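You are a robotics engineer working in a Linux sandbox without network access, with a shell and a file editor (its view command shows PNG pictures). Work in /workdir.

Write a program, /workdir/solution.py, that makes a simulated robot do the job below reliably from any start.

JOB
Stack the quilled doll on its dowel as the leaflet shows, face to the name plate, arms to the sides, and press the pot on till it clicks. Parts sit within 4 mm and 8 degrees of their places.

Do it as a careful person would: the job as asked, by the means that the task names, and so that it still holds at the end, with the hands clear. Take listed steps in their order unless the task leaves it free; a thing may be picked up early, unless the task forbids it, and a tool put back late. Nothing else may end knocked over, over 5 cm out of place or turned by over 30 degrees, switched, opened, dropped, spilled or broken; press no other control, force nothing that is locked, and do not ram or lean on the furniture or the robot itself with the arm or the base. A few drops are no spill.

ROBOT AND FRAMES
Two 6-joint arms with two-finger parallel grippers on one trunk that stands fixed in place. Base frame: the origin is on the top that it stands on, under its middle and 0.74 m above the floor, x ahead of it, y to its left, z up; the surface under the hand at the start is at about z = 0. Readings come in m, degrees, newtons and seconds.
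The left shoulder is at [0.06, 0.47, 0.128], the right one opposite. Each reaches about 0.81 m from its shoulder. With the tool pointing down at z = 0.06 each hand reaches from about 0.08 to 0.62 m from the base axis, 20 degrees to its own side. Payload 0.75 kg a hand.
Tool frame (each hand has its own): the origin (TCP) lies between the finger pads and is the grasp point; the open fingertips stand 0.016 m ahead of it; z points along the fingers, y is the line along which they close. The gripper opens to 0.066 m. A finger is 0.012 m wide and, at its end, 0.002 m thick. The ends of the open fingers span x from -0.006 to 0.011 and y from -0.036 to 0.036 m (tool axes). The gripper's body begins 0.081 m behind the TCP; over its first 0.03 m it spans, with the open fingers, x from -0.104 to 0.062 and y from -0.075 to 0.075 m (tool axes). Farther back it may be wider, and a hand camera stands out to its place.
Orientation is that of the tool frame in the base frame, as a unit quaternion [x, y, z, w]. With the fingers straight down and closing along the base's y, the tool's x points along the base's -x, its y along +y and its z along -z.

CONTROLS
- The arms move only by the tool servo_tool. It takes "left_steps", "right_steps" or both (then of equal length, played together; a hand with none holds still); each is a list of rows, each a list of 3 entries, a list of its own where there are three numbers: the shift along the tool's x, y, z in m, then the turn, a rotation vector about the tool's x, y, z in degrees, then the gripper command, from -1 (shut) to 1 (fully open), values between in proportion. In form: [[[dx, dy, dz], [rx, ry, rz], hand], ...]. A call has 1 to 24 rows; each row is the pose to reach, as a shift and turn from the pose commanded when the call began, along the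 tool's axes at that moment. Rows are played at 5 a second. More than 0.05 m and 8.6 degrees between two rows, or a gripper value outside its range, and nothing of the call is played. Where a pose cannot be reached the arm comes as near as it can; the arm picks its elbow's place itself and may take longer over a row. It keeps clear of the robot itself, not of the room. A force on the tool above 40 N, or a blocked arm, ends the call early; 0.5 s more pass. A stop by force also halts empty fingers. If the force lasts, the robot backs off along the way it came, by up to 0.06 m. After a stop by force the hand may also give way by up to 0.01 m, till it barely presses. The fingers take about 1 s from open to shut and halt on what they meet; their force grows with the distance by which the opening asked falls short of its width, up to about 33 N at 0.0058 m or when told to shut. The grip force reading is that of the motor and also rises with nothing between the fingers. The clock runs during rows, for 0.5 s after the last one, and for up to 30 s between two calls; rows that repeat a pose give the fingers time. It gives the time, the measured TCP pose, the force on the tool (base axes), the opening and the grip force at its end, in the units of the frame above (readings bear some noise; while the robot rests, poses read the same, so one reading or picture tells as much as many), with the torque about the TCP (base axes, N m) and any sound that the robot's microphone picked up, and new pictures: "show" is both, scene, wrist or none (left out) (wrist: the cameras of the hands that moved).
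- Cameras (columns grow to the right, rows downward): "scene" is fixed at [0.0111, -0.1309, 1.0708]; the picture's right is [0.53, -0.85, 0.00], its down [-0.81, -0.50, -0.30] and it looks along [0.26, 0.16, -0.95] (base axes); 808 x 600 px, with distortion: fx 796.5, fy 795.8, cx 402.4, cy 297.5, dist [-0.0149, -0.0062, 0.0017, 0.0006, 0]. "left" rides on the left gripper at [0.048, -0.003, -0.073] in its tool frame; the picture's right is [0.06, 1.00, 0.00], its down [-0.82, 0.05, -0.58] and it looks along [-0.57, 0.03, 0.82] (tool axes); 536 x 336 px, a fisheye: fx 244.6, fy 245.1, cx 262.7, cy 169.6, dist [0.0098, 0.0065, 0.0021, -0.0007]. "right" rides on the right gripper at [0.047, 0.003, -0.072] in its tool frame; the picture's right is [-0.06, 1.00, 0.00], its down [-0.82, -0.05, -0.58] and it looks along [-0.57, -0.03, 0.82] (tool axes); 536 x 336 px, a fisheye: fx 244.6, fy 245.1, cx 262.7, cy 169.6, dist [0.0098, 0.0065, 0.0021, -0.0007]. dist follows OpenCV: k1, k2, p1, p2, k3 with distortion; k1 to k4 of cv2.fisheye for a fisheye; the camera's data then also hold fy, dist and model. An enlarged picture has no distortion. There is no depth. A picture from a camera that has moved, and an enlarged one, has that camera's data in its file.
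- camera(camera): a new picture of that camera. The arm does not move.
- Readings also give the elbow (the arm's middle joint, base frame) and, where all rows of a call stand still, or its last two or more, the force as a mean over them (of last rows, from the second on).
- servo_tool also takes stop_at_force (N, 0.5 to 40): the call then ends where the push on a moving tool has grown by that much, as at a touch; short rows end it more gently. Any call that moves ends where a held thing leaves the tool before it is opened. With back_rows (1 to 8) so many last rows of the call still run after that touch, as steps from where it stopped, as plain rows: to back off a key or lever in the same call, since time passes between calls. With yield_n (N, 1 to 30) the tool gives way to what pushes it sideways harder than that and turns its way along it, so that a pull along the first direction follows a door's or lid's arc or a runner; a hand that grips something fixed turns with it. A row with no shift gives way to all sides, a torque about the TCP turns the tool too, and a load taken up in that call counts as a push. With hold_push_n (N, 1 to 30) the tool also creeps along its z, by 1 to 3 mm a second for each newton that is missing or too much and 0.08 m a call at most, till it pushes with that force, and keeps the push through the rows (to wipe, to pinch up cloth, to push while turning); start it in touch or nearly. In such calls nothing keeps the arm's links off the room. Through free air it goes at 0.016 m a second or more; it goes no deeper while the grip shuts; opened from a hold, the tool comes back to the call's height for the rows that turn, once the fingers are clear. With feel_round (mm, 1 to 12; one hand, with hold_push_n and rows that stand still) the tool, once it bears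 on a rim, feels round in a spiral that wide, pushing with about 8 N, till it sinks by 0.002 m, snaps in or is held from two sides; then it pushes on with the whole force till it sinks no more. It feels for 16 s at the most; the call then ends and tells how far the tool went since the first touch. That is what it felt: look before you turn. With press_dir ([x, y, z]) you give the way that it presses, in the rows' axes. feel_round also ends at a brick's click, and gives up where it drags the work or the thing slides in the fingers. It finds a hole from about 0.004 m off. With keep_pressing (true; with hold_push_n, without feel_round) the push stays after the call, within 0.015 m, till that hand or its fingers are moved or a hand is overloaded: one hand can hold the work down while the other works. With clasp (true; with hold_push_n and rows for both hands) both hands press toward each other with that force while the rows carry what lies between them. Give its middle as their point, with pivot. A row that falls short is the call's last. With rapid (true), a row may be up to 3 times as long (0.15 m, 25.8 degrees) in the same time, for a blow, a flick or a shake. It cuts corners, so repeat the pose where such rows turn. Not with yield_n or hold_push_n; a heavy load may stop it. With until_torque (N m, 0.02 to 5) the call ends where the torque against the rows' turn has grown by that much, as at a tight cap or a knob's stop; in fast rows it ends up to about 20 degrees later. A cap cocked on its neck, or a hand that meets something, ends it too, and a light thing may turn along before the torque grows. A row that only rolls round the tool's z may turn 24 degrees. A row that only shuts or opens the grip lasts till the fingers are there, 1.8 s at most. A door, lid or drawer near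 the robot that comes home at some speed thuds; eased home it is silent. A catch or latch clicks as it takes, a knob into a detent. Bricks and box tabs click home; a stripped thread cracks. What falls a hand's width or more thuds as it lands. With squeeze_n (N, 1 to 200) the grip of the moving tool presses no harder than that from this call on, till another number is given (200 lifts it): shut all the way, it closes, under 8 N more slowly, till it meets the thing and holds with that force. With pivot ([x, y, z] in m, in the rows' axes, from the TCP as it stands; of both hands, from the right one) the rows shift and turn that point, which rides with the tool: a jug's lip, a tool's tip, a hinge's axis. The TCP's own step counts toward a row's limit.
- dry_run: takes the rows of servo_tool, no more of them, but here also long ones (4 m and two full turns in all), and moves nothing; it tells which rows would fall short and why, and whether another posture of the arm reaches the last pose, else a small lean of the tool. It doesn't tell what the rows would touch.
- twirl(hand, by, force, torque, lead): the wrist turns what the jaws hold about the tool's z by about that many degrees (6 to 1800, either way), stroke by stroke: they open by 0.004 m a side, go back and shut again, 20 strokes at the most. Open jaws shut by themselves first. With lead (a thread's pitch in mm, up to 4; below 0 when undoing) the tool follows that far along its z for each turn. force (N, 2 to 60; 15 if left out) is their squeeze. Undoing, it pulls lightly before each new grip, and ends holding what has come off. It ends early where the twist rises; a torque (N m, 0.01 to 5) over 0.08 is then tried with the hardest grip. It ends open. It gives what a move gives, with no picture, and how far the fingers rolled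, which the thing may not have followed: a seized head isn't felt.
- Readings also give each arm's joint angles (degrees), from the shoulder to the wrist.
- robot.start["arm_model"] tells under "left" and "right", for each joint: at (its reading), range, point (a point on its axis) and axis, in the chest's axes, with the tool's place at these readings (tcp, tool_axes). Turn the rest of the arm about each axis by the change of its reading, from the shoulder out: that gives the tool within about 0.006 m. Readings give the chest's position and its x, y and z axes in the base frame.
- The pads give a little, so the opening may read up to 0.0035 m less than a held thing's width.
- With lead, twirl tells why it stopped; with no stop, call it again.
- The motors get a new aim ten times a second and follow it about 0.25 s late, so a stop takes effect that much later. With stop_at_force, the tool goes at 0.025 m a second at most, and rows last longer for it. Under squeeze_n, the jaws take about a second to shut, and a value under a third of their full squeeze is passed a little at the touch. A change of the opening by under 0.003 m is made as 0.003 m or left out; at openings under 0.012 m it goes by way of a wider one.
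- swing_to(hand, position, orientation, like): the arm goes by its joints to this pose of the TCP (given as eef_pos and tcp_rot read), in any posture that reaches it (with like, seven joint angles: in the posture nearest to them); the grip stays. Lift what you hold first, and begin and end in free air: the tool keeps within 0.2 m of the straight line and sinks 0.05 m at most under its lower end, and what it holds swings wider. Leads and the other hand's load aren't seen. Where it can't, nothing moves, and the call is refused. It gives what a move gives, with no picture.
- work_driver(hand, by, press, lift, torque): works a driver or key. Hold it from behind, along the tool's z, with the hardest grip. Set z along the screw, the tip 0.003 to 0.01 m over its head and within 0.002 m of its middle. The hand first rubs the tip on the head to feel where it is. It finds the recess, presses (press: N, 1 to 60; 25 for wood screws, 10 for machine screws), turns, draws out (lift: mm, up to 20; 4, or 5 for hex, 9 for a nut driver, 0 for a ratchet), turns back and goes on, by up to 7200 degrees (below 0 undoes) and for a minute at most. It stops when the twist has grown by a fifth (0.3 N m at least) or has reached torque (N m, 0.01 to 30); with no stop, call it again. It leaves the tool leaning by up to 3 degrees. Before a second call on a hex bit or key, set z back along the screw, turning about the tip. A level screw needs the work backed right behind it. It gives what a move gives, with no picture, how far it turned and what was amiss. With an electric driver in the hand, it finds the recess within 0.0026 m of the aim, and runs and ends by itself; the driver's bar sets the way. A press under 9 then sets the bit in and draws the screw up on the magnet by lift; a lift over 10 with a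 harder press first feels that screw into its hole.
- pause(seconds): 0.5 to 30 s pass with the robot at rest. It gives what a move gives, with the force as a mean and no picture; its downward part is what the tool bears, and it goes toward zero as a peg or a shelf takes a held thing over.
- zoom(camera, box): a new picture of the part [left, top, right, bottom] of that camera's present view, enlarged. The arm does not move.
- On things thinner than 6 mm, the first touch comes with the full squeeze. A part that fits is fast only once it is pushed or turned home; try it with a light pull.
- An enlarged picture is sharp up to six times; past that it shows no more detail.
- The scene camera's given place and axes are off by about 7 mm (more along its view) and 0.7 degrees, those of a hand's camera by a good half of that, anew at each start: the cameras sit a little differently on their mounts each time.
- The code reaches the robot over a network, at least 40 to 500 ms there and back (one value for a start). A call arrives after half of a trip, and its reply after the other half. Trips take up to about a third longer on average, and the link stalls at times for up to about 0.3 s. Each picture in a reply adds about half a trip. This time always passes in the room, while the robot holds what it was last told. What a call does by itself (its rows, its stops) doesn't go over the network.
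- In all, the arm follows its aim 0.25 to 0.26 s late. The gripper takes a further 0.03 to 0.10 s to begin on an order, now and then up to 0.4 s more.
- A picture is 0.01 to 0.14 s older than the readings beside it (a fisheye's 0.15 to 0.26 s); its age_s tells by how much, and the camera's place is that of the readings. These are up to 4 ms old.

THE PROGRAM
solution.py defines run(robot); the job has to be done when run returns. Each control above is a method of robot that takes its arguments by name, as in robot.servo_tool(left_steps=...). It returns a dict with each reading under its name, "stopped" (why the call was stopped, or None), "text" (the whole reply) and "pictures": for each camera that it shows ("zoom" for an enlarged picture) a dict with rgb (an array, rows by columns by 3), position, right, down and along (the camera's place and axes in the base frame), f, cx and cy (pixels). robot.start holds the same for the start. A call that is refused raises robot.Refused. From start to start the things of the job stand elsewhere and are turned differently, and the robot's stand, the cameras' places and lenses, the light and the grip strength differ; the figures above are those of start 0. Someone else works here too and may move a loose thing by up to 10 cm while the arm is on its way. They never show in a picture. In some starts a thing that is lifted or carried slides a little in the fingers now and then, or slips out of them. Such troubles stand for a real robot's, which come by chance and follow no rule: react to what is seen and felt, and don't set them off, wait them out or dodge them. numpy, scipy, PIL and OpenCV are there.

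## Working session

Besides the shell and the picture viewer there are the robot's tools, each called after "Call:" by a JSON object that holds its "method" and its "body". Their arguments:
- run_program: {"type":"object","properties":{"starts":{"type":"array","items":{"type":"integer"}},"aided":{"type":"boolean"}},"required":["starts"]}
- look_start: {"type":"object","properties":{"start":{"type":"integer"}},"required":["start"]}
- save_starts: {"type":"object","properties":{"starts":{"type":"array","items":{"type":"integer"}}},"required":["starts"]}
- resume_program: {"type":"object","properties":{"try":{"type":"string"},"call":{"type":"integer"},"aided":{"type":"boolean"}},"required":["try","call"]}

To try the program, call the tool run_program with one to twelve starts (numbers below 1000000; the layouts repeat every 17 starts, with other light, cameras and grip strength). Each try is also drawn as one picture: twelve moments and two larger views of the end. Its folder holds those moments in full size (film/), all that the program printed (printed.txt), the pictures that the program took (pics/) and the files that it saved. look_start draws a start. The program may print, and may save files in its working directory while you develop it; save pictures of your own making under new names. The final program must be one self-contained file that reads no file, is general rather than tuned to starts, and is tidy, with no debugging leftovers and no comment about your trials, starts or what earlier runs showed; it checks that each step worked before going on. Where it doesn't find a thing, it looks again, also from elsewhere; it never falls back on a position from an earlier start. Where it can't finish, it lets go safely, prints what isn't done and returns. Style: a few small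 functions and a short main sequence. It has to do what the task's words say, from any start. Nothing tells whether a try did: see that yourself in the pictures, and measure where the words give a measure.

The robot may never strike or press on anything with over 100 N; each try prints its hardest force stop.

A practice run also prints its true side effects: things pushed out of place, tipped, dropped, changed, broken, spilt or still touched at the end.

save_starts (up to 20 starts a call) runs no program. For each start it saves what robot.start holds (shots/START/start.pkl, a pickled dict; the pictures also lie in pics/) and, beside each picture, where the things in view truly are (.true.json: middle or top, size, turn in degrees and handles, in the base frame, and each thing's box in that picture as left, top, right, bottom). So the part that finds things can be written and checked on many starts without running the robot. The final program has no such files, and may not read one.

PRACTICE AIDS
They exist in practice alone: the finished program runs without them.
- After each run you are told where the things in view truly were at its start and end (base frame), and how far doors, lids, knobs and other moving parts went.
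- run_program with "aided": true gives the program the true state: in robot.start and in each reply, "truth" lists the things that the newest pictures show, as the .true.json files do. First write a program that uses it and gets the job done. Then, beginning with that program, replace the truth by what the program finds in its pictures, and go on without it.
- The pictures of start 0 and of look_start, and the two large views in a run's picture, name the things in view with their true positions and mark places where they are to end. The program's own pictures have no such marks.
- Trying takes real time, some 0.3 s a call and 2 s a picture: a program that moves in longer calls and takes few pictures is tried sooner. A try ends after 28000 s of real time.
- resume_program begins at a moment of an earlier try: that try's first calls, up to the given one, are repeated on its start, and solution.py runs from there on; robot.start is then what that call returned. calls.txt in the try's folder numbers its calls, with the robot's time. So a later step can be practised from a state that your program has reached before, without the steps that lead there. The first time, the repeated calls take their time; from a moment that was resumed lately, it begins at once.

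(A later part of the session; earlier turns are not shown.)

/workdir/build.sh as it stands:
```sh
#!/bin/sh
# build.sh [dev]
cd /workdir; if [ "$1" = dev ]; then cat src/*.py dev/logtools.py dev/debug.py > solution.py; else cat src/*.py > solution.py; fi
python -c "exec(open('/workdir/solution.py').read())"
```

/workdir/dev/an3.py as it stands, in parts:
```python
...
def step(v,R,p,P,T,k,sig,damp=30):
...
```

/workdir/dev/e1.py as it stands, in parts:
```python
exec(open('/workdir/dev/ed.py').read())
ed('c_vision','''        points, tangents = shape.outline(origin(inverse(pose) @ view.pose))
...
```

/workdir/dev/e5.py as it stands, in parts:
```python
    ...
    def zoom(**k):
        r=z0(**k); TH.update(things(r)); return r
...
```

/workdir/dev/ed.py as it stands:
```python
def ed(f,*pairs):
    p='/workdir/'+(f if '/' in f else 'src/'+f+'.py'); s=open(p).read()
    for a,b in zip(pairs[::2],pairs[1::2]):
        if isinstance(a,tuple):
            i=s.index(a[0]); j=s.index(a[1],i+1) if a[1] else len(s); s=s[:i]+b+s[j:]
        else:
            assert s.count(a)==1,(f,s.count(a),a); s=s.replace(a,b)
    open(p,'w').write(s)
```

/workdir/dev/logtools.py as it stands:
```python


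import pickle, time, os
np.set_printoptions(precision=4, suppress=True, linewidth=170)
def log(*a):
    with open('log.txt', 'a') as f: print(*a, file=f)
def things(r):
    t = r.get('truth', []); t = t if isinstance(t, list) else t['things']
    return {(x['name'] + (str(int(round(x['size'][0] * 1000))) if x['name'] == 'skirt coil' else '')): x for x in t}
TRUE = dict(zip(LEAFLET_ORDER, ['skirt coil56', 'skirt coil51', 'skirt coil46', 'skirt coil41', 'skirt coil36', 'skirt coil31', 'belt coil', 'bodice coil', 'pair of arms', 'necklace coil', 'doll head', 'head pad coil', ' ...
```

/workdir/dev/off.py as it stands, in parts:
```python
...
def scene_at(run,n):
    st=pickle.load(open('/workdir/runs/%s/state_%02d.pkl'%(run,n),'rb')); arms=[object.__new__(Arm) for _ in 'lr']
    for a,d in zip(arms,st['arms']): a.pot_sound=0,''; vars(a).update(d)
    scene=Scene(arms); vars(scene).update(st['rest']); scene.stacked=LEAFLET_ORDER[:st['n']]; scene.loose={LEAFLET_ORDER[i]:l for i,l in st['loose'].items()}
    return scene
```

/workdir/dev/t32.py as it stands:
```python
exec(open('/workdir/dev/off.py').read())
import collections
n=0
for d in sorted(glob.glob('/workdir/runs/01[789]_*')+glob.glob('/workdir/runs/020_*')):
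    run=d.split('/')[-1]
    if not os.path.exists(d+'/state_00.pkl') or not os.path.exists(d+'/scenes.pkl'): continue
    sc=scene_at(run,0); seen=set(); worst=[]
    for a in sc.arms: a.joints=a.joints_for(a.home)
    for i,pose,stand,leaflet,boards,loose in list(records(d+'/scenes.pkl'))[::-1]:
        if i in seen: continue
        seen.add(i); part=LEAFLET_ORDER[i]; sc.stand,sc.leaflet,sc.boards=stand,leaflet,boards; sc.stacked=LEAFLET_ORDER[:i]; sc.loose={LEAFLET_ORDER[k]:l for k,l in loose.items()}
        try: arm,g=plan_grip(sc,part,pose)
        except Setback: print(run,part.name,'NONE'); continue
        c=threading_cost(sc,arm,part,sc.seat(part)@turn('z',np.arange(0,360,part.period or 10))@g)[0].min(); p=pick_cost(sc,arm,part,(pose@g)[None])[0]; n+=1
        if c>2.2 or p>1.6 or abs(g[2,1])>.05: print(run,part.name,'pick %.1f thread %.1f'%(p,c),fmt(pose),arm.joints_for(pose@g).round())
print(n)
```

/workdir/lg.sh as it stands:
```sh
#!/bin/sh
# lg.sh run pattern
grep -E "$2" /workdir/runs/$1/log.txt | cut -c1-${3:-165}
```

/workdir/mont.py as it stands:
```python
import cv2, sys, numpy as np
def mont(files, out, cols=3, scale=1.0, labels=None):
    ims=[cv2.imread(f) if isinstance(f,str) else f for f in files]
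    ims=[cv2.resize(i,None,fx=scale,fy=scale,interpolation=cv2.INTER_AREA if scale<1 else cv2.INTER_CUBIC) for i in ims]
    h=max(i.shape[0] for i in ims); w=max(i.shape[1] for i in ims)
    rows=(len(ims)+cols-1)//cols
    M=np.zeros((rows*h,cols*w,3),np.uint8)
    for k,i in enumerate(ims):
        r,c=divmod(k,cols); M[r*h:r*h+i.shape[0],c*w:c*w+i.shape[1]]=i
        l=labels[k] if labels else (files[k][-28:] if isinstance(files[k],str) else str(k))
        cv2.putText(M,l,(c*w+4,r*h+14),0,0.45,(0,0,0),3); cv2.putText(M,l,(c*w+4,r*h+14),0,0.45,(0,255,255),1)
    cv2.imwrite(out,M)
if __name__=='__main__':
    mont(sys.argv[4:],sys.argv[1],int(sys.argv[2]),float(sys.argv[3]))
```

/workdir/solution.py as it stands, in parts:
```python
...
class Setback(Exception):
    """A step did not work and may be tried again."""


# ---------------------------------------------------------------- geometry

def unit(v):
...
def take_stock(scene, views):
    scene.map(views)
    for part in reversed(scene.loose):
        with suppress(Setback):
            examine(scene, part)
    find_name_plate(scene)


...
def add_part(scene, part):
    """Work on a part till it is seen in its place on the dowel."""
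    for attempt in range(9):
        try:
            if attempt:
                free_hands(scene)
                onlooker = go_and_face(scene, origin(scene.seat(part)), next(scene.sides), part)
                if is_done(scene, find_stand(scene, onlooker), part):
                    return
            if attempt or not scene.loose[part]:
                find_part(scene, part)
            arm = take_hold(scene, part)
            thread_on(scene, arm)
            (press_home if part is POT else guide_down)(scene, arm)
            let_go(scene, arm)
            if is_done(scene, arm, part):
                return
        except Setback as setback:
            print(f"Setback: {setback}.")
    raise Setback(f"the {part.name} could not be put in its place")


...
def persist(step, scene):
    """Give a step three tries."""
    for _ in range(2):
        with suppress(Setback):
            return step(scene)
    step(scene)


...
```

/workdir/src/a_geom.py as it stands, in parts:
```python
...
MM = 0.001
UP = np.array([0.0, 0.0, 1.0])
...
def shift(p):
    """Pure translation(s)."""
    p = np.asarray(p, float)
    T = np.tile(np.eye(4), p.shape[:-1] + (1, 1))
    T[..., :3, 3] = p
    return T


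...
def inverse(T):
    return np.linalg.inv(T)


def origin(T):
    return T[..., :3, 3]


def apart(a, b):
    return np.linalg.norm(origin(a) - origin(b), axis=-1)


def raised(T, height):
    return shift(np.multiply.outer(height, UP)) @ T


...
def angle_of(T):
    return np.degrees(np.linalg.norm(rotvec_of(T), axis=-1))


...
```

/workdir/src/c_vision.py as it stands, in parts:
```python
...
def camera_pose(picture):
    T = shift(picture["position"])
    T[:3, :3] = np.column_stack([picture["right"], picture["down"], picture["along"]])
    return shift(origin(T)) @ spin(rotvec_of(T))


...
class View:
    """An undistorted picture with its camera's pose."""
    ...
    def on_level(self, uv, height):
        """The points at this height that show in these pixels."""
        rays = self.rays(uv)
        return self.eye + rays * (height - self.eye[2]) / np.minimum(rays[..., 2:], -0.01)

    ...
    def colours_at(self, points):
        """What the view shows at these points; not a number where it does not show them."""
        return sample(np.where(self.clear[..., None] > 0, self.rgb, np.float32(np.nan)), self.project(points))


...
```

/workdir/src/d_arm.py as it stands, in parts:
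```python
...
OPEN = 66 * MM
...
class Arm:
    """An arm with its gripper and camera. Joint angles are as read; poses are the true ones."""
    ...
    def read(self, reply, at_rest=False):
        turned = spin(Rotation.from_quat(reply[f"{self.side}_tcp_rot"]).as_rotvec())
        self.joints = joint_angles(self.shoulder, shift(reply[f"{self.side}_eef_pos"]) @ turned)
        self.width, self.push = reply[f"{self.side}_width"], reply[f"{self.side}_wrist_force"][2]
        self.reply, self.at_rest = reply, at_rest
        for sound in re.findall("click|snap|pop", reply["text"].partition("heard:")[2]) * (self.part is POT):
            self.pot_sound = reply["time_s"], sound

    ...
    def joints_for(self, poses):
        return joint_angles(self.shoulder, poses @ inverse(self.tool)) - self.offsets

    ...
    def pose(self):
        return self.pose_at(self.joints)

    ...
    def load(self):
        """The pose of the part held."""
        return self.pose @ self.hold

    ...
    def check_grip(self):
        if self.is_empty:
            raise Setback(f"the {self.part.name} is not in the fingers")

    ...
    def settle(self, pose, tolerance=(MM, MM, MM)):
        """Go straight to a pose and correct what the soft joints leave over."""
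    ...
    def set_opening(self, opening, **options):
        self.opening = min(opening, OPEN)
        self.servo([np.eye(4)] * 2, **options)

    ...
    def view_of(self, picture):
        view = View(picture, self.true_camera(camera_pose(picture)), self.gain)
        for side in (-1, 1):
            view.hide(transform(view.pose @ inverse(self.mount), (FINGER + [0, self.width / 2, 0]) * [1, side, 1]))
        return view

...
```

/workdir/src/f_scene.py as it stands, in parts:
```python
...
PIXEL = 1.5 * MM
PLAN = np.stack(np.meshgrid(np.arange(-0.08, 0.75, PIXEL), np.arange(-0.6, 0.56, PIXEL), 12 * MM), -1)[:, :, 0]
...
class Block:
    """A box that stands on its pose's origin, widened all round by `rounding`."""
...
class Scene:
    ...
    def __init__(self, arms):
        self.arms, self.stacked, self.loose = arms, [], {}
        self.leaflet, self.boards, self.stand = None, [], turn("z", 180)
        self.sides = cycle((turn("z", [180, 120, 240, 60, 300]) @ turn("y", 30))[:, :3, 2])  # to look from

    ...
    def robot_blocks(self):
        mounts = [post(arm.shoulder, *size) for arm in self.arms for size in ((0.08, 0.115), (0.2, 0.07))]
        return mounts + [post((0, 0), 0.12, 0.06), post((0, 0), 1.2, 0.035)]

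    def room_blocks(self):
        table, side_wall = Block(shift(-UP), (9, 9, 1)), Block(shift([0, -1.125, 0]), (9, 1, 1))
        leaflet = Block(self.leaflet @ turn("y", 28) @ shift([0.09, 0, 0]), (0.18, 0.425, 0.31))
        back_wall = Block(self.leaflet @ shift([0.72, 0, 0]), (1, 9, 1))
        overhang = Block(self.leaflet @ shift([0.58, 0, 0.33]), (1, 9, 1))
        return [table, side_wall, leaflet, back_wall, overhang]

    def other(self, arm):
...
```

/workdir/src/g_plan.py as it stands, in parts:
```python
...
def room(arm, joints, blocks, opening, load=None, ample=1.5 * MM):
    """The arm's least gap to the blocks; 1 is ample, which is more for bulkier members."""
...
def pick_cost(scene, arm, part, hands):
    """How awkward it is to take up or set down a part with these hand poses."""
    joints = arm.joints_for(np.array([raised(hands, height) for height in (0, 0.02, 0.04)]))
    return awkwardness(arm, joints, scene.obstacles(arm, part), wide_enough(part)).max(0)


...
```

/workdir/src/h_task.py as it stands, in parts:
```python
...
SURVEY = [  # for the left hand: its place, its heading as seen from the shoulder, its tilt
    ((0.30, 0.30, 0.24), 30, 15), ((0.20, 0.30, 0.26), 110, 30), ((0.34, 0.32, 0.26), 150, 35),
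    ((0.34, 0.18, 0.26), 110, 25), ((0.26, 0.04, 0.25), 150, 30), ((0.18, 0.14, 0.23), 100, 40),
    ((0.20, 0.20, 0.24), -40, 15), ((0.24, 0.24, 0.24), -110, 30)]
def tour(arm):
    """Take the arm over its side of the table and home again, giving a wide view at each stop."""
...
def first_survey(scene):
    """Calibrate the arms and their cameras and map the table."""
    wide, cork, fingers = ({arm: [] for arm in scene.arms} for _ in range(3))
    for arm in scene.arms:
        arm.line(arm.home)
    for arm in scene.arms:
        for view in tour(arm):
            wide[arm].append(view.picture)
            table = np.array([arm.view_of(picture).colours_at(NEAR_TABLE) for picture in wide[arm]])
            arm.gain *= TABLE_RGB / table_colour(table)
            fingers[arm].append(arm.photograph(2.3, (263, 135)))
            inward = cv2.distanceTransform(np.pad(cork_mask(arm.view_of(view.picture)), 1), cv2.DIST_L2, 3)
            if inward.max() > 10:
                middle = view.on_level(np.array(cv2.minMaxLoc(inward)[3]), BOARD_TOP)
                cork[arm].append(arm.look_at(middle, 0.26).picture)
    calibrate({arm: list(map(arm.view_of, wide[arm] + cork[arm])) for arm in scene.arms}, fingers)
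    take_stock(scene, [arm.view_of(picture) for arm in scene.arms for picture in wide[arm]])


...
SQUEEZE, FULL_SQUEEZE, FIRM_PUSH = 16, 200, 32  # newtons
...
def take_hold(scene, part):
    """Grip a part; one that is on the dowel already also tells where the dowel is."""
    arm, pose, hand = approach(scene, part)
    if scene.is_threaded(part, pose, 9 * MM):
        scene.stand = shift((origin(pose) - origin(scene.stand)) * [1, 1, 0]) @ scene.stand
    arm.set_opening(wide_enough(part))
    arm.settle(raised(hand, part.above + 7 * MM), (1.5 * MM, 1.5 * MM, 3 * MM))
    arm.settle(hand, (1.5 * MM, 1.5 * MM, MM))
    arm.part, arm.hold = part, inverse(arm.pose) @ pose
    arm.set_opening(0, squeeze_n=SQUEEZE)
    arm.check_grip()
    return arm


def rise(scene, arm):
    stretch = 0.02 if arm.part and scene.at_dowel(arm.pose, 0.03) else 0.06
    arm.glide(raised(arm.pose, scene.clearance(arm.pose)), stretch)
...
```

```bash
cd /workdir && python - <<'E'
exec(open('/workdir/dev/ed.py').read())
ed('f_scene','''        back_wall = Block(self.leaflet @ shift([0.72, 0, 0]), (1, 9, 1))
        overhang = Block(self.leaflet @ shift([0.58, 0, 0.33]), (1, 9, 1))
        return [table, side_wall, leaflet, back_wall, overhang]
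''','''        back_wall, shelf = (Block(shift(origin(self.leaflet) + [0.5 + behind, 0, height]), (1, 9, 1))
                            for behind, height in ((0.22, 0), (0.02, 0.43)))
        return [table, side_wall, leaflet, back_wall, shelf]
''','''        self.arms, self.stacked, self.loose = arms, [], {}
''','''        self.arms, self.stacked, self.loose, self.failed_grips = arms, [], {}, []
''')
ed('g_plan','''    for arm in scene.arms:
        cost = pick_cost(scene, arm, part, pose @ grips) + unhandy
''','''    for hand in scene.failed_grips:
        unhandy += 3 * (apart(hand, pose) < 0.03) * np.exp(-(angle_of(inverse(hand) @ pose @ grips) / 45) ** 2)
    for arm in scene.arms:
        cost = pick_cost(scene, arm, part, pose @ grips) + unhandy
''')
ed('h_task','''    arm.settle(raised(hand, part.above + 7 * MM), (1.5 * MM, 1.5 * MM, 3 * MM))
    arm.settle(hand, (1.5 * MM, 1.5 * MM, MM))
    arm.part, arm.hold = part, inverse(arm.pose) @ pose
    arm.set_opening(0, squeeze_n=SQUEEZE)
    arm.check_grip()
''','''    try:
        arm.settle(raised(hand, part.above + 7 * MM), (1.5 * MM, 1.5 * MM, 3 * MM))
        arm.settle(hand, (1.5 * MM, 1.5 * MM, MM))
        arm.part, arm.hold = part, inverse(arm.pose) @ pose
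        arm.set_opening(0, squeeze_n=SQUEEZE)
        arm.check_grip()
    except Setback:
        scene.failed_grips.append(hand)
        raise
''')
E
cat > dev/t44.py <<'E'
exec(open('/workdir/dev/off.py').read())
import json
sc=scene_at('026_start108',0)
shelf=Block(shift([.41+.5,0,.45]),(1,9,1))
for arm in sc.arms:
    arm.offsets[:]=0; arm.joints=arm.joints_for(arm.home)
    def follow(self,path,**k):
        path=np.array(path); self.joints=path[-1]
        print(arm.side,path[-1].round(),[int(room(self,path,[b],OPEN,None,1e3).min()*1e6) for b in [shelf]+sc.room_blocks()[1:3]+sc.robot_blocks()[-1:]],origin(self.pose@shift(-.2*UP)).round(3))
    Arm.follow=follow; Arm.photograph=lambda s:None
    list(tour(arm))
E
python dev/t44.py
```

```text
left [-31.  -4.  93.  -7. 104. -26.] [6, 836, 38, 335] [0.352 0.295 0.433]
left [-23. -29. 116. -30.  95. -85.] [6, 836, 38, 302] [0.251 0.386 0.433]
left [ -13.  -25.  116.  -26.   66. -129.] [84, 890, 55, 302] [0.28  0.417 0.424]
left [-34.   4.  82. -25.  90. -98.] [-18, 771, 44, 310] [0.377 0.256 0.441]
left [ -58.    6.   84.  -19.   67. -139.] [-18, 642, 44, 162] [0.269 0.14  0.423]
left [-49.  -1. 100. -39.  90. -76.] [77, 642, 99, 162] [0.291 0.204 0.383]
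left [-68.  -3.  92.   9. 103.  35.] [77, 679, 99, 123] [0.189 0.149 0.433]
left [-72. -16. 110.  30.  87.  88.] [167, 679, 153, 118] [0.145 0.209 0.413]
left [-13. -27. 112.   0.  95. -13.] [70, 766, 103, 157] [0.27 0.42 0.45]
right [ 31.  -3.  93.   7. 104.  26.] [6, 73, 181, 335] [ 0.352 -0.295  0.433]
right [ 23. -29. 117.  30.  96.  85.] [6, 48, 181, 302] [ 0.251 -0.386  0.433]
right [ 13. -26. 116.  26.  66. 129.] [84, 48, 238, 302] [ 0.28  -0.417  0.424]
right [34.  4. 83. 25. 90. 98.] [-18, 74, 105, 310] [ 0.377 -0.256  0.441]
right [ 58.   6.  85.  19.  67. 138.] [-18, 117, 93, 162] [ 0.269 -0.14   0.423]
right [ 49.  -1. 100.  39.  90.  75.] [77, 102, 133, 162] [ 0.291 -0.204  0.383]
right [ 68.  -2.  92.  -9. 103. -35.] [77, 94, 141, 123] [ 0.189 -0.149  0.433]
right [ 73. -16. 110. -30.  87. -87.] [167, 26, 207, 118] [ 0.145 -0.209  0.413]
right [ 13. -26. 111.   0.  95.  13.] [70, 24, 208, 157] [ 0.27 -0.42  0.45]
```

```bash
cd /workdir && cat > dev/t45.py <<'E'
exec(open('/workdir/dev/off.py').read())
import json
sc=scene_at('026_start108',0); shelf=Block(shift([.41+.5,0,.45]),(1,9,1))
c=json.load(open(sorted(glob.glob('runs/026_start108/pics/*zoom.json'))[0])); c['rgb']=cv2.imread(sorted(glob.glob('runs/026_start108/pics/*zoom.png'))[0])*0+100
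old=list(SURVEY); ims=[]
new=list(SURVEY); new[0]=((0.28,0.30,0.24),30,12); new[2]=((0.35,0.32,0.26),150,40); new[3]=((0.31,0.19,0.255),118,25)
for SURVEY in (old,new):
    n=0
    for arm in sc.arms:
        arm.offsets[:]=0; arm.joints=arm.joints_for(arm.home); arm.width=OPEN; g=[]
        def follow(self,path,**k):
            path=np.array(path); self.joints=path[-1]; g.append([int(room(self,path,[b],OPEN,None,1e3).min()*1e6) for b in [shelf]+sc.room_blocks()[1:3]])
        Arm.follow=follow; Arm.photograph=lambda s:s.view_of(c); Arm.true_camera=lambda s,_:s.pose@s.mount
        for v in tour(arm): n=n+np.isfinite(v.colours_at(PLAN[::2,::2])[...,0])
        print(np.min(g,0))
    im=cv2.applyColorMap(np.uint8(np.minimum(n,5)*50),cv2.COLORMAP_JET)
    for f in glob.glob('runs/0[12]*/state_00.pkl'):
        for p,l in scene_at(f.split('/')[1],0).loose.items():
            if l: cv2.circle(im,(int((l[0][0,3]+.08)/PIXEL/2),int((l[0][1,3]+.6)/PIXEL/2)),2,(255,255,255),-1)
    ims.append(im)
cv2.imwrite('v/a.png',np.hstack(ims))
E
python dev/t45.py
```

```text
[-18 642  38]
[-18  24  93]
[ 19 642  46]
[ 19  24 111]
```

View /workdir/v/a.png

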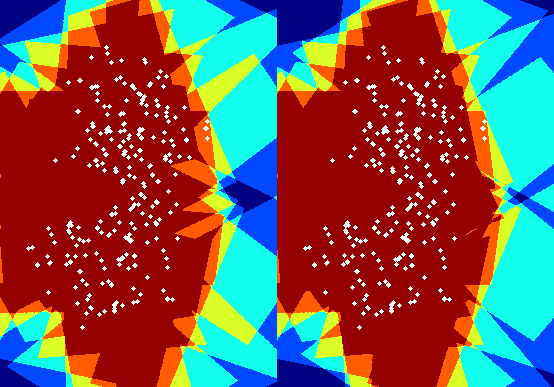

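```bash
cd /workdir && python - <<'E'
exec(open('/workdir/dev/ed.py').read())
ed('h_task','''((0.30, 0.30, 0.24), 30, 15), ((0.20, 0.30, 0.26), 110, 30), ((0.34, 0.32, 0.26), 150, 35),
    ((0.34, 0.18, 0.26), 110, 25),''','''((0.28, 0.30, 0.24), 30, 12), ((0.20, 0.30, 0.26), 110, 30), ((0.35, 0.32, 0.26), 150, 40),
    ((0.31, 0.19, 0.255), 118, 25),''')
E
python - <<'E'
exec(open('/workdir/dev/off.py').read())
import json
c=json.load(open('runs/027_start114/pics/451_scene.json')); c['rgb']=np.zeros((600,808,3)); v=View(c,camera_pose(c),np.ones(3))
print(v.on_level(np.array([[480,172],[640,208],[360,203.]]),0))
E
timeout 560 python dev/t32.py
```

```text
[[ 0.706  -0.7279  0.    ]
 [ 0.2971 -0.7575  0.    ]
 [ 0.7286 -0.3613  0.    ]]
017_start16 pair of arms pick 1.7 thread 0.3 (473.7 -278.1 9.4) t24.7 y-9.9 [ 20.  40.  71.  10.  86. -13.]
020_start31 head pick 0.1 thread inf (205.7 -340.0 15.0) t138.7 y17.4 [ 46. -14. 149.  -5.  48.  13.]
281
```

```bash
cd /workdir && sed -i 's/shift(\[0, -1.125, 0\])/shift([0, -1.16, 0])/' src/f_scene.py && ./build.sh dev
```

```text
(no output)
```

Call:
{"method": "run_program", "body": {"starts": [108,114,1706,1704], "aided": true}}

```text
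start 108: the program ran to its end; ended at 1018 s after 655 calls; force stops 0; side effects: none; picture: runs/030_start108/film.png
truly, at the start (base frame, m): doll stand middle [0.125, -0.011, 0.09], turned -100.0 degrees; skirt coil middle [0.236, 0.337, 0.005], turned 20.0 degrees; skirt coil middle [0.13, 0.093, 0.013], turned 8.0 degrees; skirt coil middle [0.259, 0.046, 0.009], turned 53.0 degrees; skirt coil middle [0.037, 0.197, 0.005], turned -149.0 degrees; skirt coil middle [0.163, 0.218, 0.013], turned -53.0 degrees; skirt coil middle [0.156, 0.313, 0.005], turned -56.0 degrees; belt coil middle [0.144, -0.128, 0.013], turned -169.0 degrees; bodice coil middle [0.157, -0.262, 0.018], turned -10.0 degrees; pair of arms middle [0.398, -0.281, 0.018], turned -81.0 degrees; necklace coil middle [0.283, -0.156, 0.013], turned -93.0 degrees; doll head middle [0.269, -0.087, 0.013], turned 131.0 degrees; head pad coil middle [0.163, -0.356, 0.005], turned 29.0 degrees; water pot middle [0.203, -0.219, 0.024], turned -93.0 degrees; doll leaflet middle [0.421, 0.125, 0.133], turned -86.0 degrees; board of skirt coils middle [0.19, 0.16, 0.004], turned -90.0 degrees
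truly, at the end (base frame, m): doll stand middle [0.125, -0.014, 0.09], turned -99.0 degrees; skirt coil middle [0.125, -0.014, 0.029], turned -11.0 degrees; skirt coil middle [0.125, -0.014, 0.039], turned 19.0 degrees; skirt coil middle [0.125, -0.014, 0.049], turned 13.0 degrees; skirt coil middle [0.125, -0.014, 0.059], turned 23.0 degrees; skirt coil middle [0.125, -0.014, 0.069], turned 116.0 degrees; skirt coil middle [0.125, -0.014, 0.078], turned 109.0 degrees; belt coil middle [0.125, -0.014, 0.088], turned -8.0 degrees; bodice coil middle [0.125, -0.014, 0.103], turned -80.0 degrees; pair of arms middle [0.125, -0.013, 0.131], turned -98.0 degrees; necklace coil middle [0.125, -0.013, 0.128], turned -123.0 degrees; doll head middle [0.128, -0.015, 0.145], turned -99.0 degrees; head pad coil middle [0.125, -0.014, 0.163], turned -62.0 degrees; water pot middle [0.125, -0.014, 0.184], turned 136.0 degrees; board of doll parts middle [0.203, -0.216, 0.004], turned -94.0 degrees; doll leaflet middle [0.421, 0.125, 0.133], turned -86.0 degrees

start 114: the program ran to its end; ended at 1098 s after 660 calls; force stops 0; side effects: none; picture: runs/030_start114/film.png
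truly, at the start (base frame, m): doll stand middle [0.187, -0.045, 0.09], turned -93.0 degrees; skirt coil middle [0.06, 0.168, 0.005], turned -118.0 degrees; skirt coil middle [0.131, 0.067, 0.01], turned 40.0 degrees; skirt coil middle [0.258, 0.318, 0.005], turned -13.0 degrees; skirt coil middle [0.062, 0.278, 0.005], turned 123.0 degrees; skirt coil middle [0.308, -0.069, 0.005], turned -57.0 degrees; skirt coil middle [0.302, 0.119, 0.013], turned 22.0 degrees; belt coil middle [0.209, -0.165, 0.013], turned 109.0 degrees; bodice coil middle [0.329, -0.13, 0.018], turned -83.0 degrees; pair of arms middle [0.345, -0.318, 0.022], turned 144.0 degrees; necklace coil middle [0.129, -0.353, 0.005], turned -57.0 degrees; doll head middle [0.35, -0.001, 0.013], turned 84.0 degrees; head pad coil middle [0.443, -0.158, 0.005], turned -84.0 degrees; water pot middle [0.24, -0.21, 0.024], turned -90.0 degrees; doll leaflet middle [0.493, 0.114, 0.133], turned -90.0 degrees; board of skirt coils middle [0.259, 0.141, 0.004], turned -94.0 degrees
truly, at the end (base frame, m): doll stand middle [0.187, -0.048, 0.09], turned -92.0 degrees; skirt coil middle [0.187, -0.049, 0.029], turned 99.0 degrees; skirt coil middle [0.187, -0.049, 0.039], turned 89.0 degrees; skirt coil middle [0.187, -0.048, 0.049], turned 5.0 degrees; skirt coil middle [0.187, -0.049, 0.059], turned -68.0 degrees; skirt coil middle [0.187, -0.048, 0.069], turned -25.0 degrees; skirt coil middle [0.187, -0.049, 0.078], turned -124.0 degrees; belt coil middle [0.187, -0.049, 0.088], turned -88.0 degrees; bodice coil middle [0.187, -0.048, 0.103], turned -65.0 degrees; pair of arms middle [0.187, -0.048, 0.131], turned -92.0 degrees; necklace coil middle [0.187, -0.048, 0.128], turned 169.0 degrees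; doll head middle [0.191, -0.048, 0.145], turned -92.0 degrees; head pad coil middle [0.187, -0.048, 0.163], turned -49.0 degrees; water pot middle [0.187, -0.048, 0.184], turned -163.0 degrees; board of doll parts middle [0.24, -0.211, 0.004], turned -90.0 degrees; board of skirt coils middle [0.259, 0.141, 0.004], turned -94.0 degrees

start 1706: the program ran to its end; ended at 991 s after 655 calls; force stops 0; side effects: none; picture: runs/030_start1706/film.png
truly, at the start (base frame, m): doll stand middle [0.125, -0.011, 0.09], turned -99.0 degrees; skirt coil middle [0.235, 0.337, 0.005], turned 20.0 degrees; skirt coil middle [0.13, 0.093, 0.013], turned 8.0 degrees; skirt coil middle [0.259, 0.046, 0.009], turned 53.0 degrees; skirt coil middle [0.037, 0.197, 0.005], turned -149.0 degrees; skirt coil middle [0.163, 0.218, 0.013], turned -53.0 degrees; skirt coil middle [0.155, 0.313, 0.005], turned -56.0 degrees; belt coil middle [0.144, -0.128, 0.013], turned -169.0 degrees; bodice coil middle [0.157, -0.262, 0.018], turned -10.0 degrees; pair of arms middle [0.398, -0.281, 0.018], turned -81.0 degrees; necklace coil middle [0.283, -0.156, 0.013], turned -93.0 degrees; doll head middle [0.27, -0.087, 0.013], turned 131.0 degrees; head pad coil middle [0.163, -0.356, 0.005], turned 29.0 degrees; water pot middle [0.203, -0.219, 0.024], turned -93.0 degrees; doll leaflet middle [0.421, 0.125, 0.133], turned -86.0 degrees; board of skirt coils middle [0.19, 0.16, 0.004], turned -90.0 degrees
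truly, at the end (base frame, m): doll stand middle [0.125, -0.012, 0.09], turned -99.0 degrees; skirt coil middle [0.125, -0.011, 0.029], turned -12.0 degrees; skirt coil middle [0.125, -0.012, 0.039], turned 20.0 degrees; skirt coil middle [0.126, -0.012, 0.049], turned 13.0 degrees; skirt coil middle [0.126, -0.012, 0.059], turned 23.0 degrees; skirt coil middle [0.125, -0.012, 0.069], turned 113.0 degrees; skirt coil middle [0.125, -0.012, 0.078], turned 110.0 degrees; belt coil middle [0.125, -0.012, 0.088], turned -8.0 degrees; bodice coil middle [0.125, -0.012, 0.103], turned -80.0 degrees; pair of arms middle [0.125, -0.012, 0.131], turned -98.0 degrees; necklace coil middle [0.126, -0.011, 0.128], turned -15.0 degrees; doll head middle [0.129, -0.012, 0.145], turned -99.0 degrees; head pad coil middle [0.125, -0.011, 0.163], turned -63.0 degrees; water pot middle [0.125, -0.012, 0.184], turned 176.0 degrees; board of doll parts middle [0.203, -0.217, 0.004], turned -94.0 degrees; doll leaflet middle [0.421, 0.125, 0.133], turned -86.0 degrees

start 1704: the program ran to its end; ended at 1029 s after 645 calls; force stops 0; side effects: none; picture: runs/030_start1704/film.png
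truly, at the start (base frame, m): doll stand middle [0.188, -0.028, 0.09], turned -93.0 degrees; skirt coil middle [0.301, 0.163, 0.013], turned 28.0 degrees; skirt coil middle [0.128, 0.099, 0.011], turned 28.0 degrees; skirt coil middle [0.307, -0.1, 0.01], turned -3.0 degrees; skirt coil middle [0.324, 0.013, 0.005], turned -116.0 degrees; skirt coil middle [0.186, 0.299, 0.005], turned -16.0 degrees; skirt coil middle [0.265, 0.091, 0.013], turned -12.0 degrees; belt coil middle [0.227, -0.109, 0.01], turned -65.0 degrees; bodice coil middle [0.18, -0.209, 0.018], turned -119.0 degrees; pair of arms middle [0.41, -0.177, 0.018], turned -21.0 degrees; necklace coil middle [0.291, -0.177, 0.013], turned 50.0 degrees; doll head middle [0.296, -0.351, 0.013], turned -89.0 degrees; head pad coil middle [0.298, -0.3, 0.013], turned -156.0 degrees; water pot middle [0.24, -0.21, 0.024], turned -90.0 degrees; doll leaflet middle [0.481, 0.108, 0.133], turned -91.0 degrees; board of skirt coils middle [0.24, 0.16, 0.004], turned -90.0 degrees
truly, at the end (base frame, m): doll stand middle [0.189, -0.027, 0.09], turned -93.0 degrees; skirt coil middle [0.189, -0.027, 0.029], turned -5.0 degrees; skirt coil middle [0.189, -0.026, 0.039], turned 55.0 degrees; skirt coil middle [0.189, -0.027, 0.049], turned 34.0 degrees; skirt coil middle [0.188, -0.026, 0.059], turned 120.0 degrees; skirt coil middle [0.189, -0.026, 0.069], turned 34.0 degrees; skirt coil middle [0.189, -0.026, 0.078], turned -154.0 degrees; belt coil middle [0.189, -0.026, 0.088], turned -46.0 degrees; bodice coil middle [0.189, -0.026, 0.103], turned 71.0 degrees; pair of arms middle [0.188, -0.026, 0.131], turned 87.0 degrees; necklace coil middle [0.189, -0.026, 0.128], turned -2.0 degrees; doll head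 middle [0.193, -0.026, 0.145], turned -92.0 degrees; head pad coil middle [0.188, -0.027, 0.163], turned 59.0 degrees; water pot middle [0.189, -0.027, 0.184], turned -153.0 degrees; board of doll parts middle [0.239, -0.211, 0.004], turned -90.0 degrees; board of skirt coils middle [0.24, 0.16, 0.004], turned -90.0 degrees
```

```bash
cd /workdir; for r in 108 114 1706 1704; do echo == $r; ./lg.sh 030_start$r '!!|##|^cal|real time' 140 | head -14; done; cat src/b_models.py | head -120
```

```text
== 108
cal [ 0.6  0.  -0.2 -2.8  0.9  1.8] [-0.1  3.2  1.8] [ 1.7  0.3 -0.4]
cal [ 0.6  0.6 -0.2 -2.2  1.1 -1. ] [3.4 3.5 8. ] [ 3.5  0.6 -0.5]
111 !! locate the bodice is not in view [1.08, 1.56, 1.21]
113 !! locate the bodice is not in view [1.22]
177 ## TURNED doll stand -100.0 -99.0
181 ## TURNED doll stand -99.0 -100.0
182 ## TURNED doll stand -100.0 -99.0
188 ## MOVED skirt coil56 [0.125, -0.012, 0.037] [0.125, -0.012, 0.029] 0
229 ## MOVED skirt coil51 [0.125, -0.013, 0.044] [0.125, -0.013, 0.039] 0
269 ## MOVED skirt coil46 [0.125, -0.013, 0.056] [0.126, -0.012, 0.049] 0
310 ## MOVED skirt coil41 [0.125, -0.013, 0.093] [0.125, -0.013, 0.059] 0
350 ## MOVED skirt coil36 [0.125, -0.014, 0.102] [0.125, -0.013, 0.069] 0
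385 ## TURNED doll stand -99.0 -100.0
389 ## TURNED doll stand -100.0 -99.0
== 114
cal [-0.5  0.4 -0.5 -0.8 -1.6  0.5] [-4.7  5.9  3.2] [ 1.8  0.6 -0.2]
cal [-0.9 -0.1  0.2  0.4  1.3  2. ] [-1.1  3.8  4.7] [ 2.4  0.1 -0.1]
108 !! locate the bodice is not in view [1.36, 1.57, 1.33]
110 !! locate the bodice is not in view [1.34]
190 ## MOVED skirt coil56 [0.188, -0.046, 0.036] [0.188, -0.046, 0.029] 0
229 ## MOVED skirt coil51 [0.188, -0.047, 0.049] [0.188, -0.047, 0.039] 0
271 ## MOVED skirt coil46 [0.188, -0.047, 0.096] [0.187, -0.046, 0.049] 0
310 ## MOVED skirt coil41 [0.187, -0.048, 0.104] [0.188, -0.048, 0.059] 0
349 ## MOVED skirt coil36 [0.187, -0.047, 0.091] [0.187, -0.047, 0.069] 0
394 ## MOVED skirt coil31 [0.187, -0.048, 0.094] [0.188, -0.048, 0.079] 0
433 ## MOVED belt coil [0.188, -0.048, 0.094] [0.188, -0.048, 0.089] 0
468 ## MOVED bodice coil [0.188, -0.048, 0.109] [0.188, -0.048, 0.104] 0
505 ## MOVED pair of arms [0.187, -0.048, 0.136] [0.188, -0.047, 0.131] 0
505 ## TURNED pair of arms -93.0 -92.0
== 1706
cal [ 0.7  0.2 -0.4 -2.8  1.   2. ] [ 1.7  5.7 -8.6] [ 1.8  0.7 -0.5]
cal [ 0.7  0.7 -0.3 -2.2  1.1 -1.1] [ 0.4  1.2 -4.1] [ 3.  -0.5 -0.5]
111 !! locate the bodice is not in view [0.94, 1.62, 1.21]
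113 !! locate the bodice is not in view [1.21]
187 ## MOVED skirt coil56 [0.125, -0.012, 0.035] [0.125, -0.011, 0.029] 0
233 ## MOVED skirt coil51 [0.125, -0.012, 0.046] [0.125, -0.011, 0.039] 0
272 ## MOVED skirt coil46 [0.126, -0.012, 0.058] [0.126, -0.011, 0.049] 0
311 ## MOVED skirt coil41 [0.125, -0.012, 0.104] [0.126, -0.012, 0.059] 0
349 ## MOVED skirt coil36 [0.125, -0.012, 0.092] [0.125, -0.012, 0.069] 0
389 ## MOVED skirt coil31 [0.125, -0.012, 0.1] [0.125, -0.012, 0.079] 0
431 ## MOVED belt coil [0.126, -0.011, 0.096] [0.125, -0.012, 0.089] 0
466 ## MOVED bodice coil [0.126, -0.012, 0.111] [0.125, -0.012, 0.104] 0
504 ## MOVED pair of arms [0.125, -0.012, 0.137] [0.126, -0.012, 0.131] 0
538 ## MOVED necklace coil [0.125, -0.012, 0.136] [0.126, -0.011, 0.128] 0
== 1704
cal [ 1.8  0.1  0.  -4.4  0.5 -1.8] [0.8 4.4 5.5] [ 3.   0.8 -1.5]
cal [-0.4 -0.6  0.2  2.5 -0.3  1.5] [4.5 1.5 0.1] [ 0.9 -0.5  0.2]
179 ## MOVED skirt coil56 [0.188, -0.029, 0.039] [0.188, -0.029, 0.029] 0
220 ## MOVED skirt coil51 [0.189, -0.029, 0.048] [0.188, -0.029, 0.039] 0
263 ## MOVED skirt coil46 [0.188, -0.027, 0.058] [0.188, -0.028, 0.049] 0
305 ## MOVED skirt coil41 [0.188, -0.027, 0.074] [0.188, -0.027, 0.059] 0
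343 ## MOVED skirt coil36 [0.188, -0.028, 0.1] [0.188, -0.028, 0.069] 0
384 ## MOVED skirt coil31 [0.188, -0.027, 0.098] [0.189, -0.028, 0.079] 0
422 ## MOVED belt coil [0.188, -0.026, 0.094] [0.188, -0.027, 0.089] 0
459 ## MOVED bodice coil [0.188, -0.027, 0.11] [0.188, -0.027, 0.104] 0
498 ## MOVED pair of arms [0.189, -0.027, 0.136] [0.188, -0.027, 0.131] 0
532 ## MOVED necklace coil [0.189, -0.027, 0.133] [0.189, -0.027, 0.128] 0
568 ## MOVED doll head [0.193, -0.026, 0.149] [0.193, -0.026, 0.145] 0
568 ## TURNED doll head -93.0 -92.0
# ---------------------------------------------------------------- shapes of the things

class Lathe:
    """A turned solid; its outside and its bore are given by (radius, height) pairs in mm."""

    def __init__(self, profile, colour, bore=None, frame=np.eye(4)):
        self.outer, self.colour, self.frame = np.array(profile) * MM, colour, frame
        self.inner = np.array(bore or [(0, profile[0][1]), (0, profile[-1][1])]) * MM
        self.corners = np.vstack([self.outer, self.inner[::-1]])
        self.sides = np.roll(self.corners, -1, 0) - self.corners
        self.normals = unit(self.sides[:, ::-1] * [1, -1])

    @staticmethod
    def swept(rz, angle):
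        return np.stack([rz[:, 0] * np.cos(angle), rz[:, 0] * np.sin(angle), rz[:, 1]], -1)

    def contains(self, points):
        x, y, z = transform(inverse(self.frame), points).T
        outer = np.interp(z, self.outer[:, 1], self.outer[:, 0], left=0, right=0)
        inner = np.interp(z, self.inner[:, 1], self.inner[:, 0])
        return (np.hypot(x, y) < outer - 0.02 * MM) & (np.hypot(x, y) > inner + 0.02 * MM)

    def rims(self, eye):
        """Points and tangents of the circles that show as edges."""
        angle = np.linspace(0, 2 * np.pi, int(20 + 2500 * self.outer[:, 0].max()), endpoint=False)
        outward = eye[0] * np.cos(angle) + eye[1] * np.sin(angle)
        facing = (self.normals[:, :1] * (outward - self.corners[:, :1])
                  + self.normals[:, 1:] * (eye[2] - self.corners[:, 1:])) > 0
        sharp = (self.normals * np.roll(self.normals, 1, 0)).sum(1) < 0.77
        shows = (facing != np.roll(facing, 1, 0)) | (facing & sharp[:, None])
        i, k = np.nonzero(shows & (self.corners[:, :1] > 0))
        return self.swept(self.corners[i], angle[k]), np.c_[-np.sin(angle[k]), np.cos(angle[k]), 0 * k]

    def flanks(self, eye):
        """Points and tangents of the straight lines where the surface curves out of sight."""
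        i, rz = self.along_sides(len(self.outer) - 1, 1.2 * MM)
        normal = self.normals[i]
        cosine = (rz[:, 0] - normal[:, 1] * (eye[2] - rz[:, 1]) / normal[:, 0]) / (np.hypot(*eye[:2]) + 1e-9)
        seen = np.repeat(np.nonzero(abs(cosine) < 1)[0], 2)
        angle = np.arctan2(eye[1], eye[0]) + np.arccos(cosine[seen]) * (-1) ** np.arange(len(seen))
        return self.swept(rz[seen], angle), self.swept(unit(self.sides[i[seen]]), angle)

    def along_sides(self, count, spacing):
        steps = np.ceil(np.linalg.norm(self.sides[:count], axis=1) / spacing).astype(int)
        i = np.repeat(np.arange(count), steps)
        share = np.concatenate([(np.arange(n) + 0.5) / n for n in steps])
        return i, self.corners[i] + self.sides[i] * share[:, None]

    def outline(self, eye):
        eye = transform(inverse(self.frame), eye)[0]
        points, tangents = map(np.vstack, zip(self.rims(eye), self.flanks(eye)))
        return transform(self.frame, points), rotate(self.frame, tangents)

    def line(self, angles, heights):
        """Points and tangents of a line on the outside."""
        points = self.swept(np.c_[np.interp(heights, self.outer[:, 1], self.outer[:, 0]), heights], angles)
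        return points, unit(np.gradient(points, axis=0))

    def surface(self, spacing):
        """Evenly spread points and normals of the outside."""
        i, rz = self.along_sides(len(self.corners), spacing / 8)
        outside = (i <= len(self.outer)) | (i == len(self.corners) - 1)
        area = np.cumsum(2 * np.pi * rz[:, 0] * spacing / 8 * outside)
        k = np.searchsorted(area, np.arange(spacing ** 2 / 2, area[-1], spacing ** 2))
        angle = np.arange(len(k)) * np.pi * (3 - 5 ** 0.5)
        return (transform(self.frame, self.swept(rz[k], angle)),
                rotate(self.frame, self.swept(self.normals[i[k]], angle)))


class Solid:
    """Lathes joined together, with further edges given as points and tangents."""

    def __init__(self, lathes, edges, depth):
        self.lathes, self.edges = lathes, edges
        self.probes = np.geomspace(0.3 * MM, depth, int(10 + 300 * depth))

    def contains(self, points):
        return np.any([lathe.contains(points) for lathe in self.lathes], axis=0)

    def hides(self, points, toward_eye):
        rays = points + self.probes[:, None, None] * toward_eye
        return self.contains(rays.reshape(-1, 3)).reshape(len(rays), -1).any(0)

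    def outline(self, eye):
        """Points and tangents of the edges that are seen from `eye`."""
        points, tangents = map(np.vstack, zip(*(lathe.outline(eye) for lathe in self.lathes), *self.edges))
        seen = ~self.hides(points, unit(eye - points))
        return points[seen], tangents[seen]


class Part(Solid):
    """A part of the doll: z runs up its hole, x to its front, the origin is where it is gripped.

    `period` is the turn after which it looks the same (0 if round); `two_sided` parts have no top;
    `markings` are lines painted on the first lathe, each as angles in degrees and heights in mm.
    """

    def __init__(self, name, lathes, period=0, two_sided=False, markings=()):
        super().__init__(lathes, [lathes[0].line(np.radians(angles), z * MM) for angles, z in markings], 0.04)
        self.name, self.period, self.two_sided = name, period, two_sided
        self.colour, body = lathes[0].colour, lathes[0].outer
        self.radius, self.below, self.above = body[:, 0].max(), -body[0, 1], body[-1, 1]
        self.spacing = MM + self.radius / 12
        surfaces = [lathe.surface(self.spacing) for lathe in lathes]
        points, normals = map(np.vstack, zip(*surfaces))
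        paint = np.repeat([lathe.colour for lathe in lathes], [len(s[0]) for s in surfaces])
        bare = ~self.contains(points + 0.1 * MM * normals)
        self.points, self.normals, self.paint = points[bare], normals[bare], paint[bare]
        self.extent = np.linalg.norm(points, axis=1).max()
        self.screened = np.array([self.hides(self.points, way) & (self.normals @ way > 0.2) for way in DIRECTIONS])


def bored(profile, colour):
    low, high = profile[0][1], profile[-1][1]
    return Lathe(profile, colour, [(4.2, low), (3.5, low + 0.8), (3.5, high - 0.8), (4.2, high)])


def coil(name, colour, diameter, height=10):
    return Part(name, [bored([(diameter / 2, -height / 2), (diameter / 2, height / 2)], colour)], two_sided=True)
```

```bash
cd /workdir && for r in 108 114 1706 1704; do ./lg.sh 030_start$r '!!|real time' 140 | grep -v bodice; done; python - <<'E'
exec(open('/workdir/dev/ed.py').read())
ed('a_geom','''    """A step did not work and may be tried again."""
''','''    """A step did not work and may be tried again."""


TROUBLE = Setback, ValueError, cv2.error  # a useless picture may also make the arithmetic fail
''')
ed('h_task','''        except Setback as setback:
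            print(f"Setback''','''        except TROUBLE as setback:
            print(f"Setback''','''        with suppress(Setback):
            return step(scene)''','''        with suppress(*TROUBLE):
            return step(scene)''','''    except Setback as setback:
        missing''','''    except TROUBLE as setback:
        missing''','''            with suppress(Setback):
                persist(step''','''            with suppress(*TROUBLE):
                persist(step''')
E
./build.sh; awk 'length>120' solution.py | wc -l; wc -l solution.py; python -c "import solution" && (python -m pyflakes solution.py 2>/dev/null; grep -n -E "truth|open\(|pickle|imwrite|DBG" solution.py); cp solution.py dev/final_v2.py
```

```text
real time 1785 cpu 144 mem 500
real time 1817 cpu 118 mem 502
real time 1809 cpu 137 mem 503
real time 1897 cpu 138 mem 502
0
1570 solution.py
```

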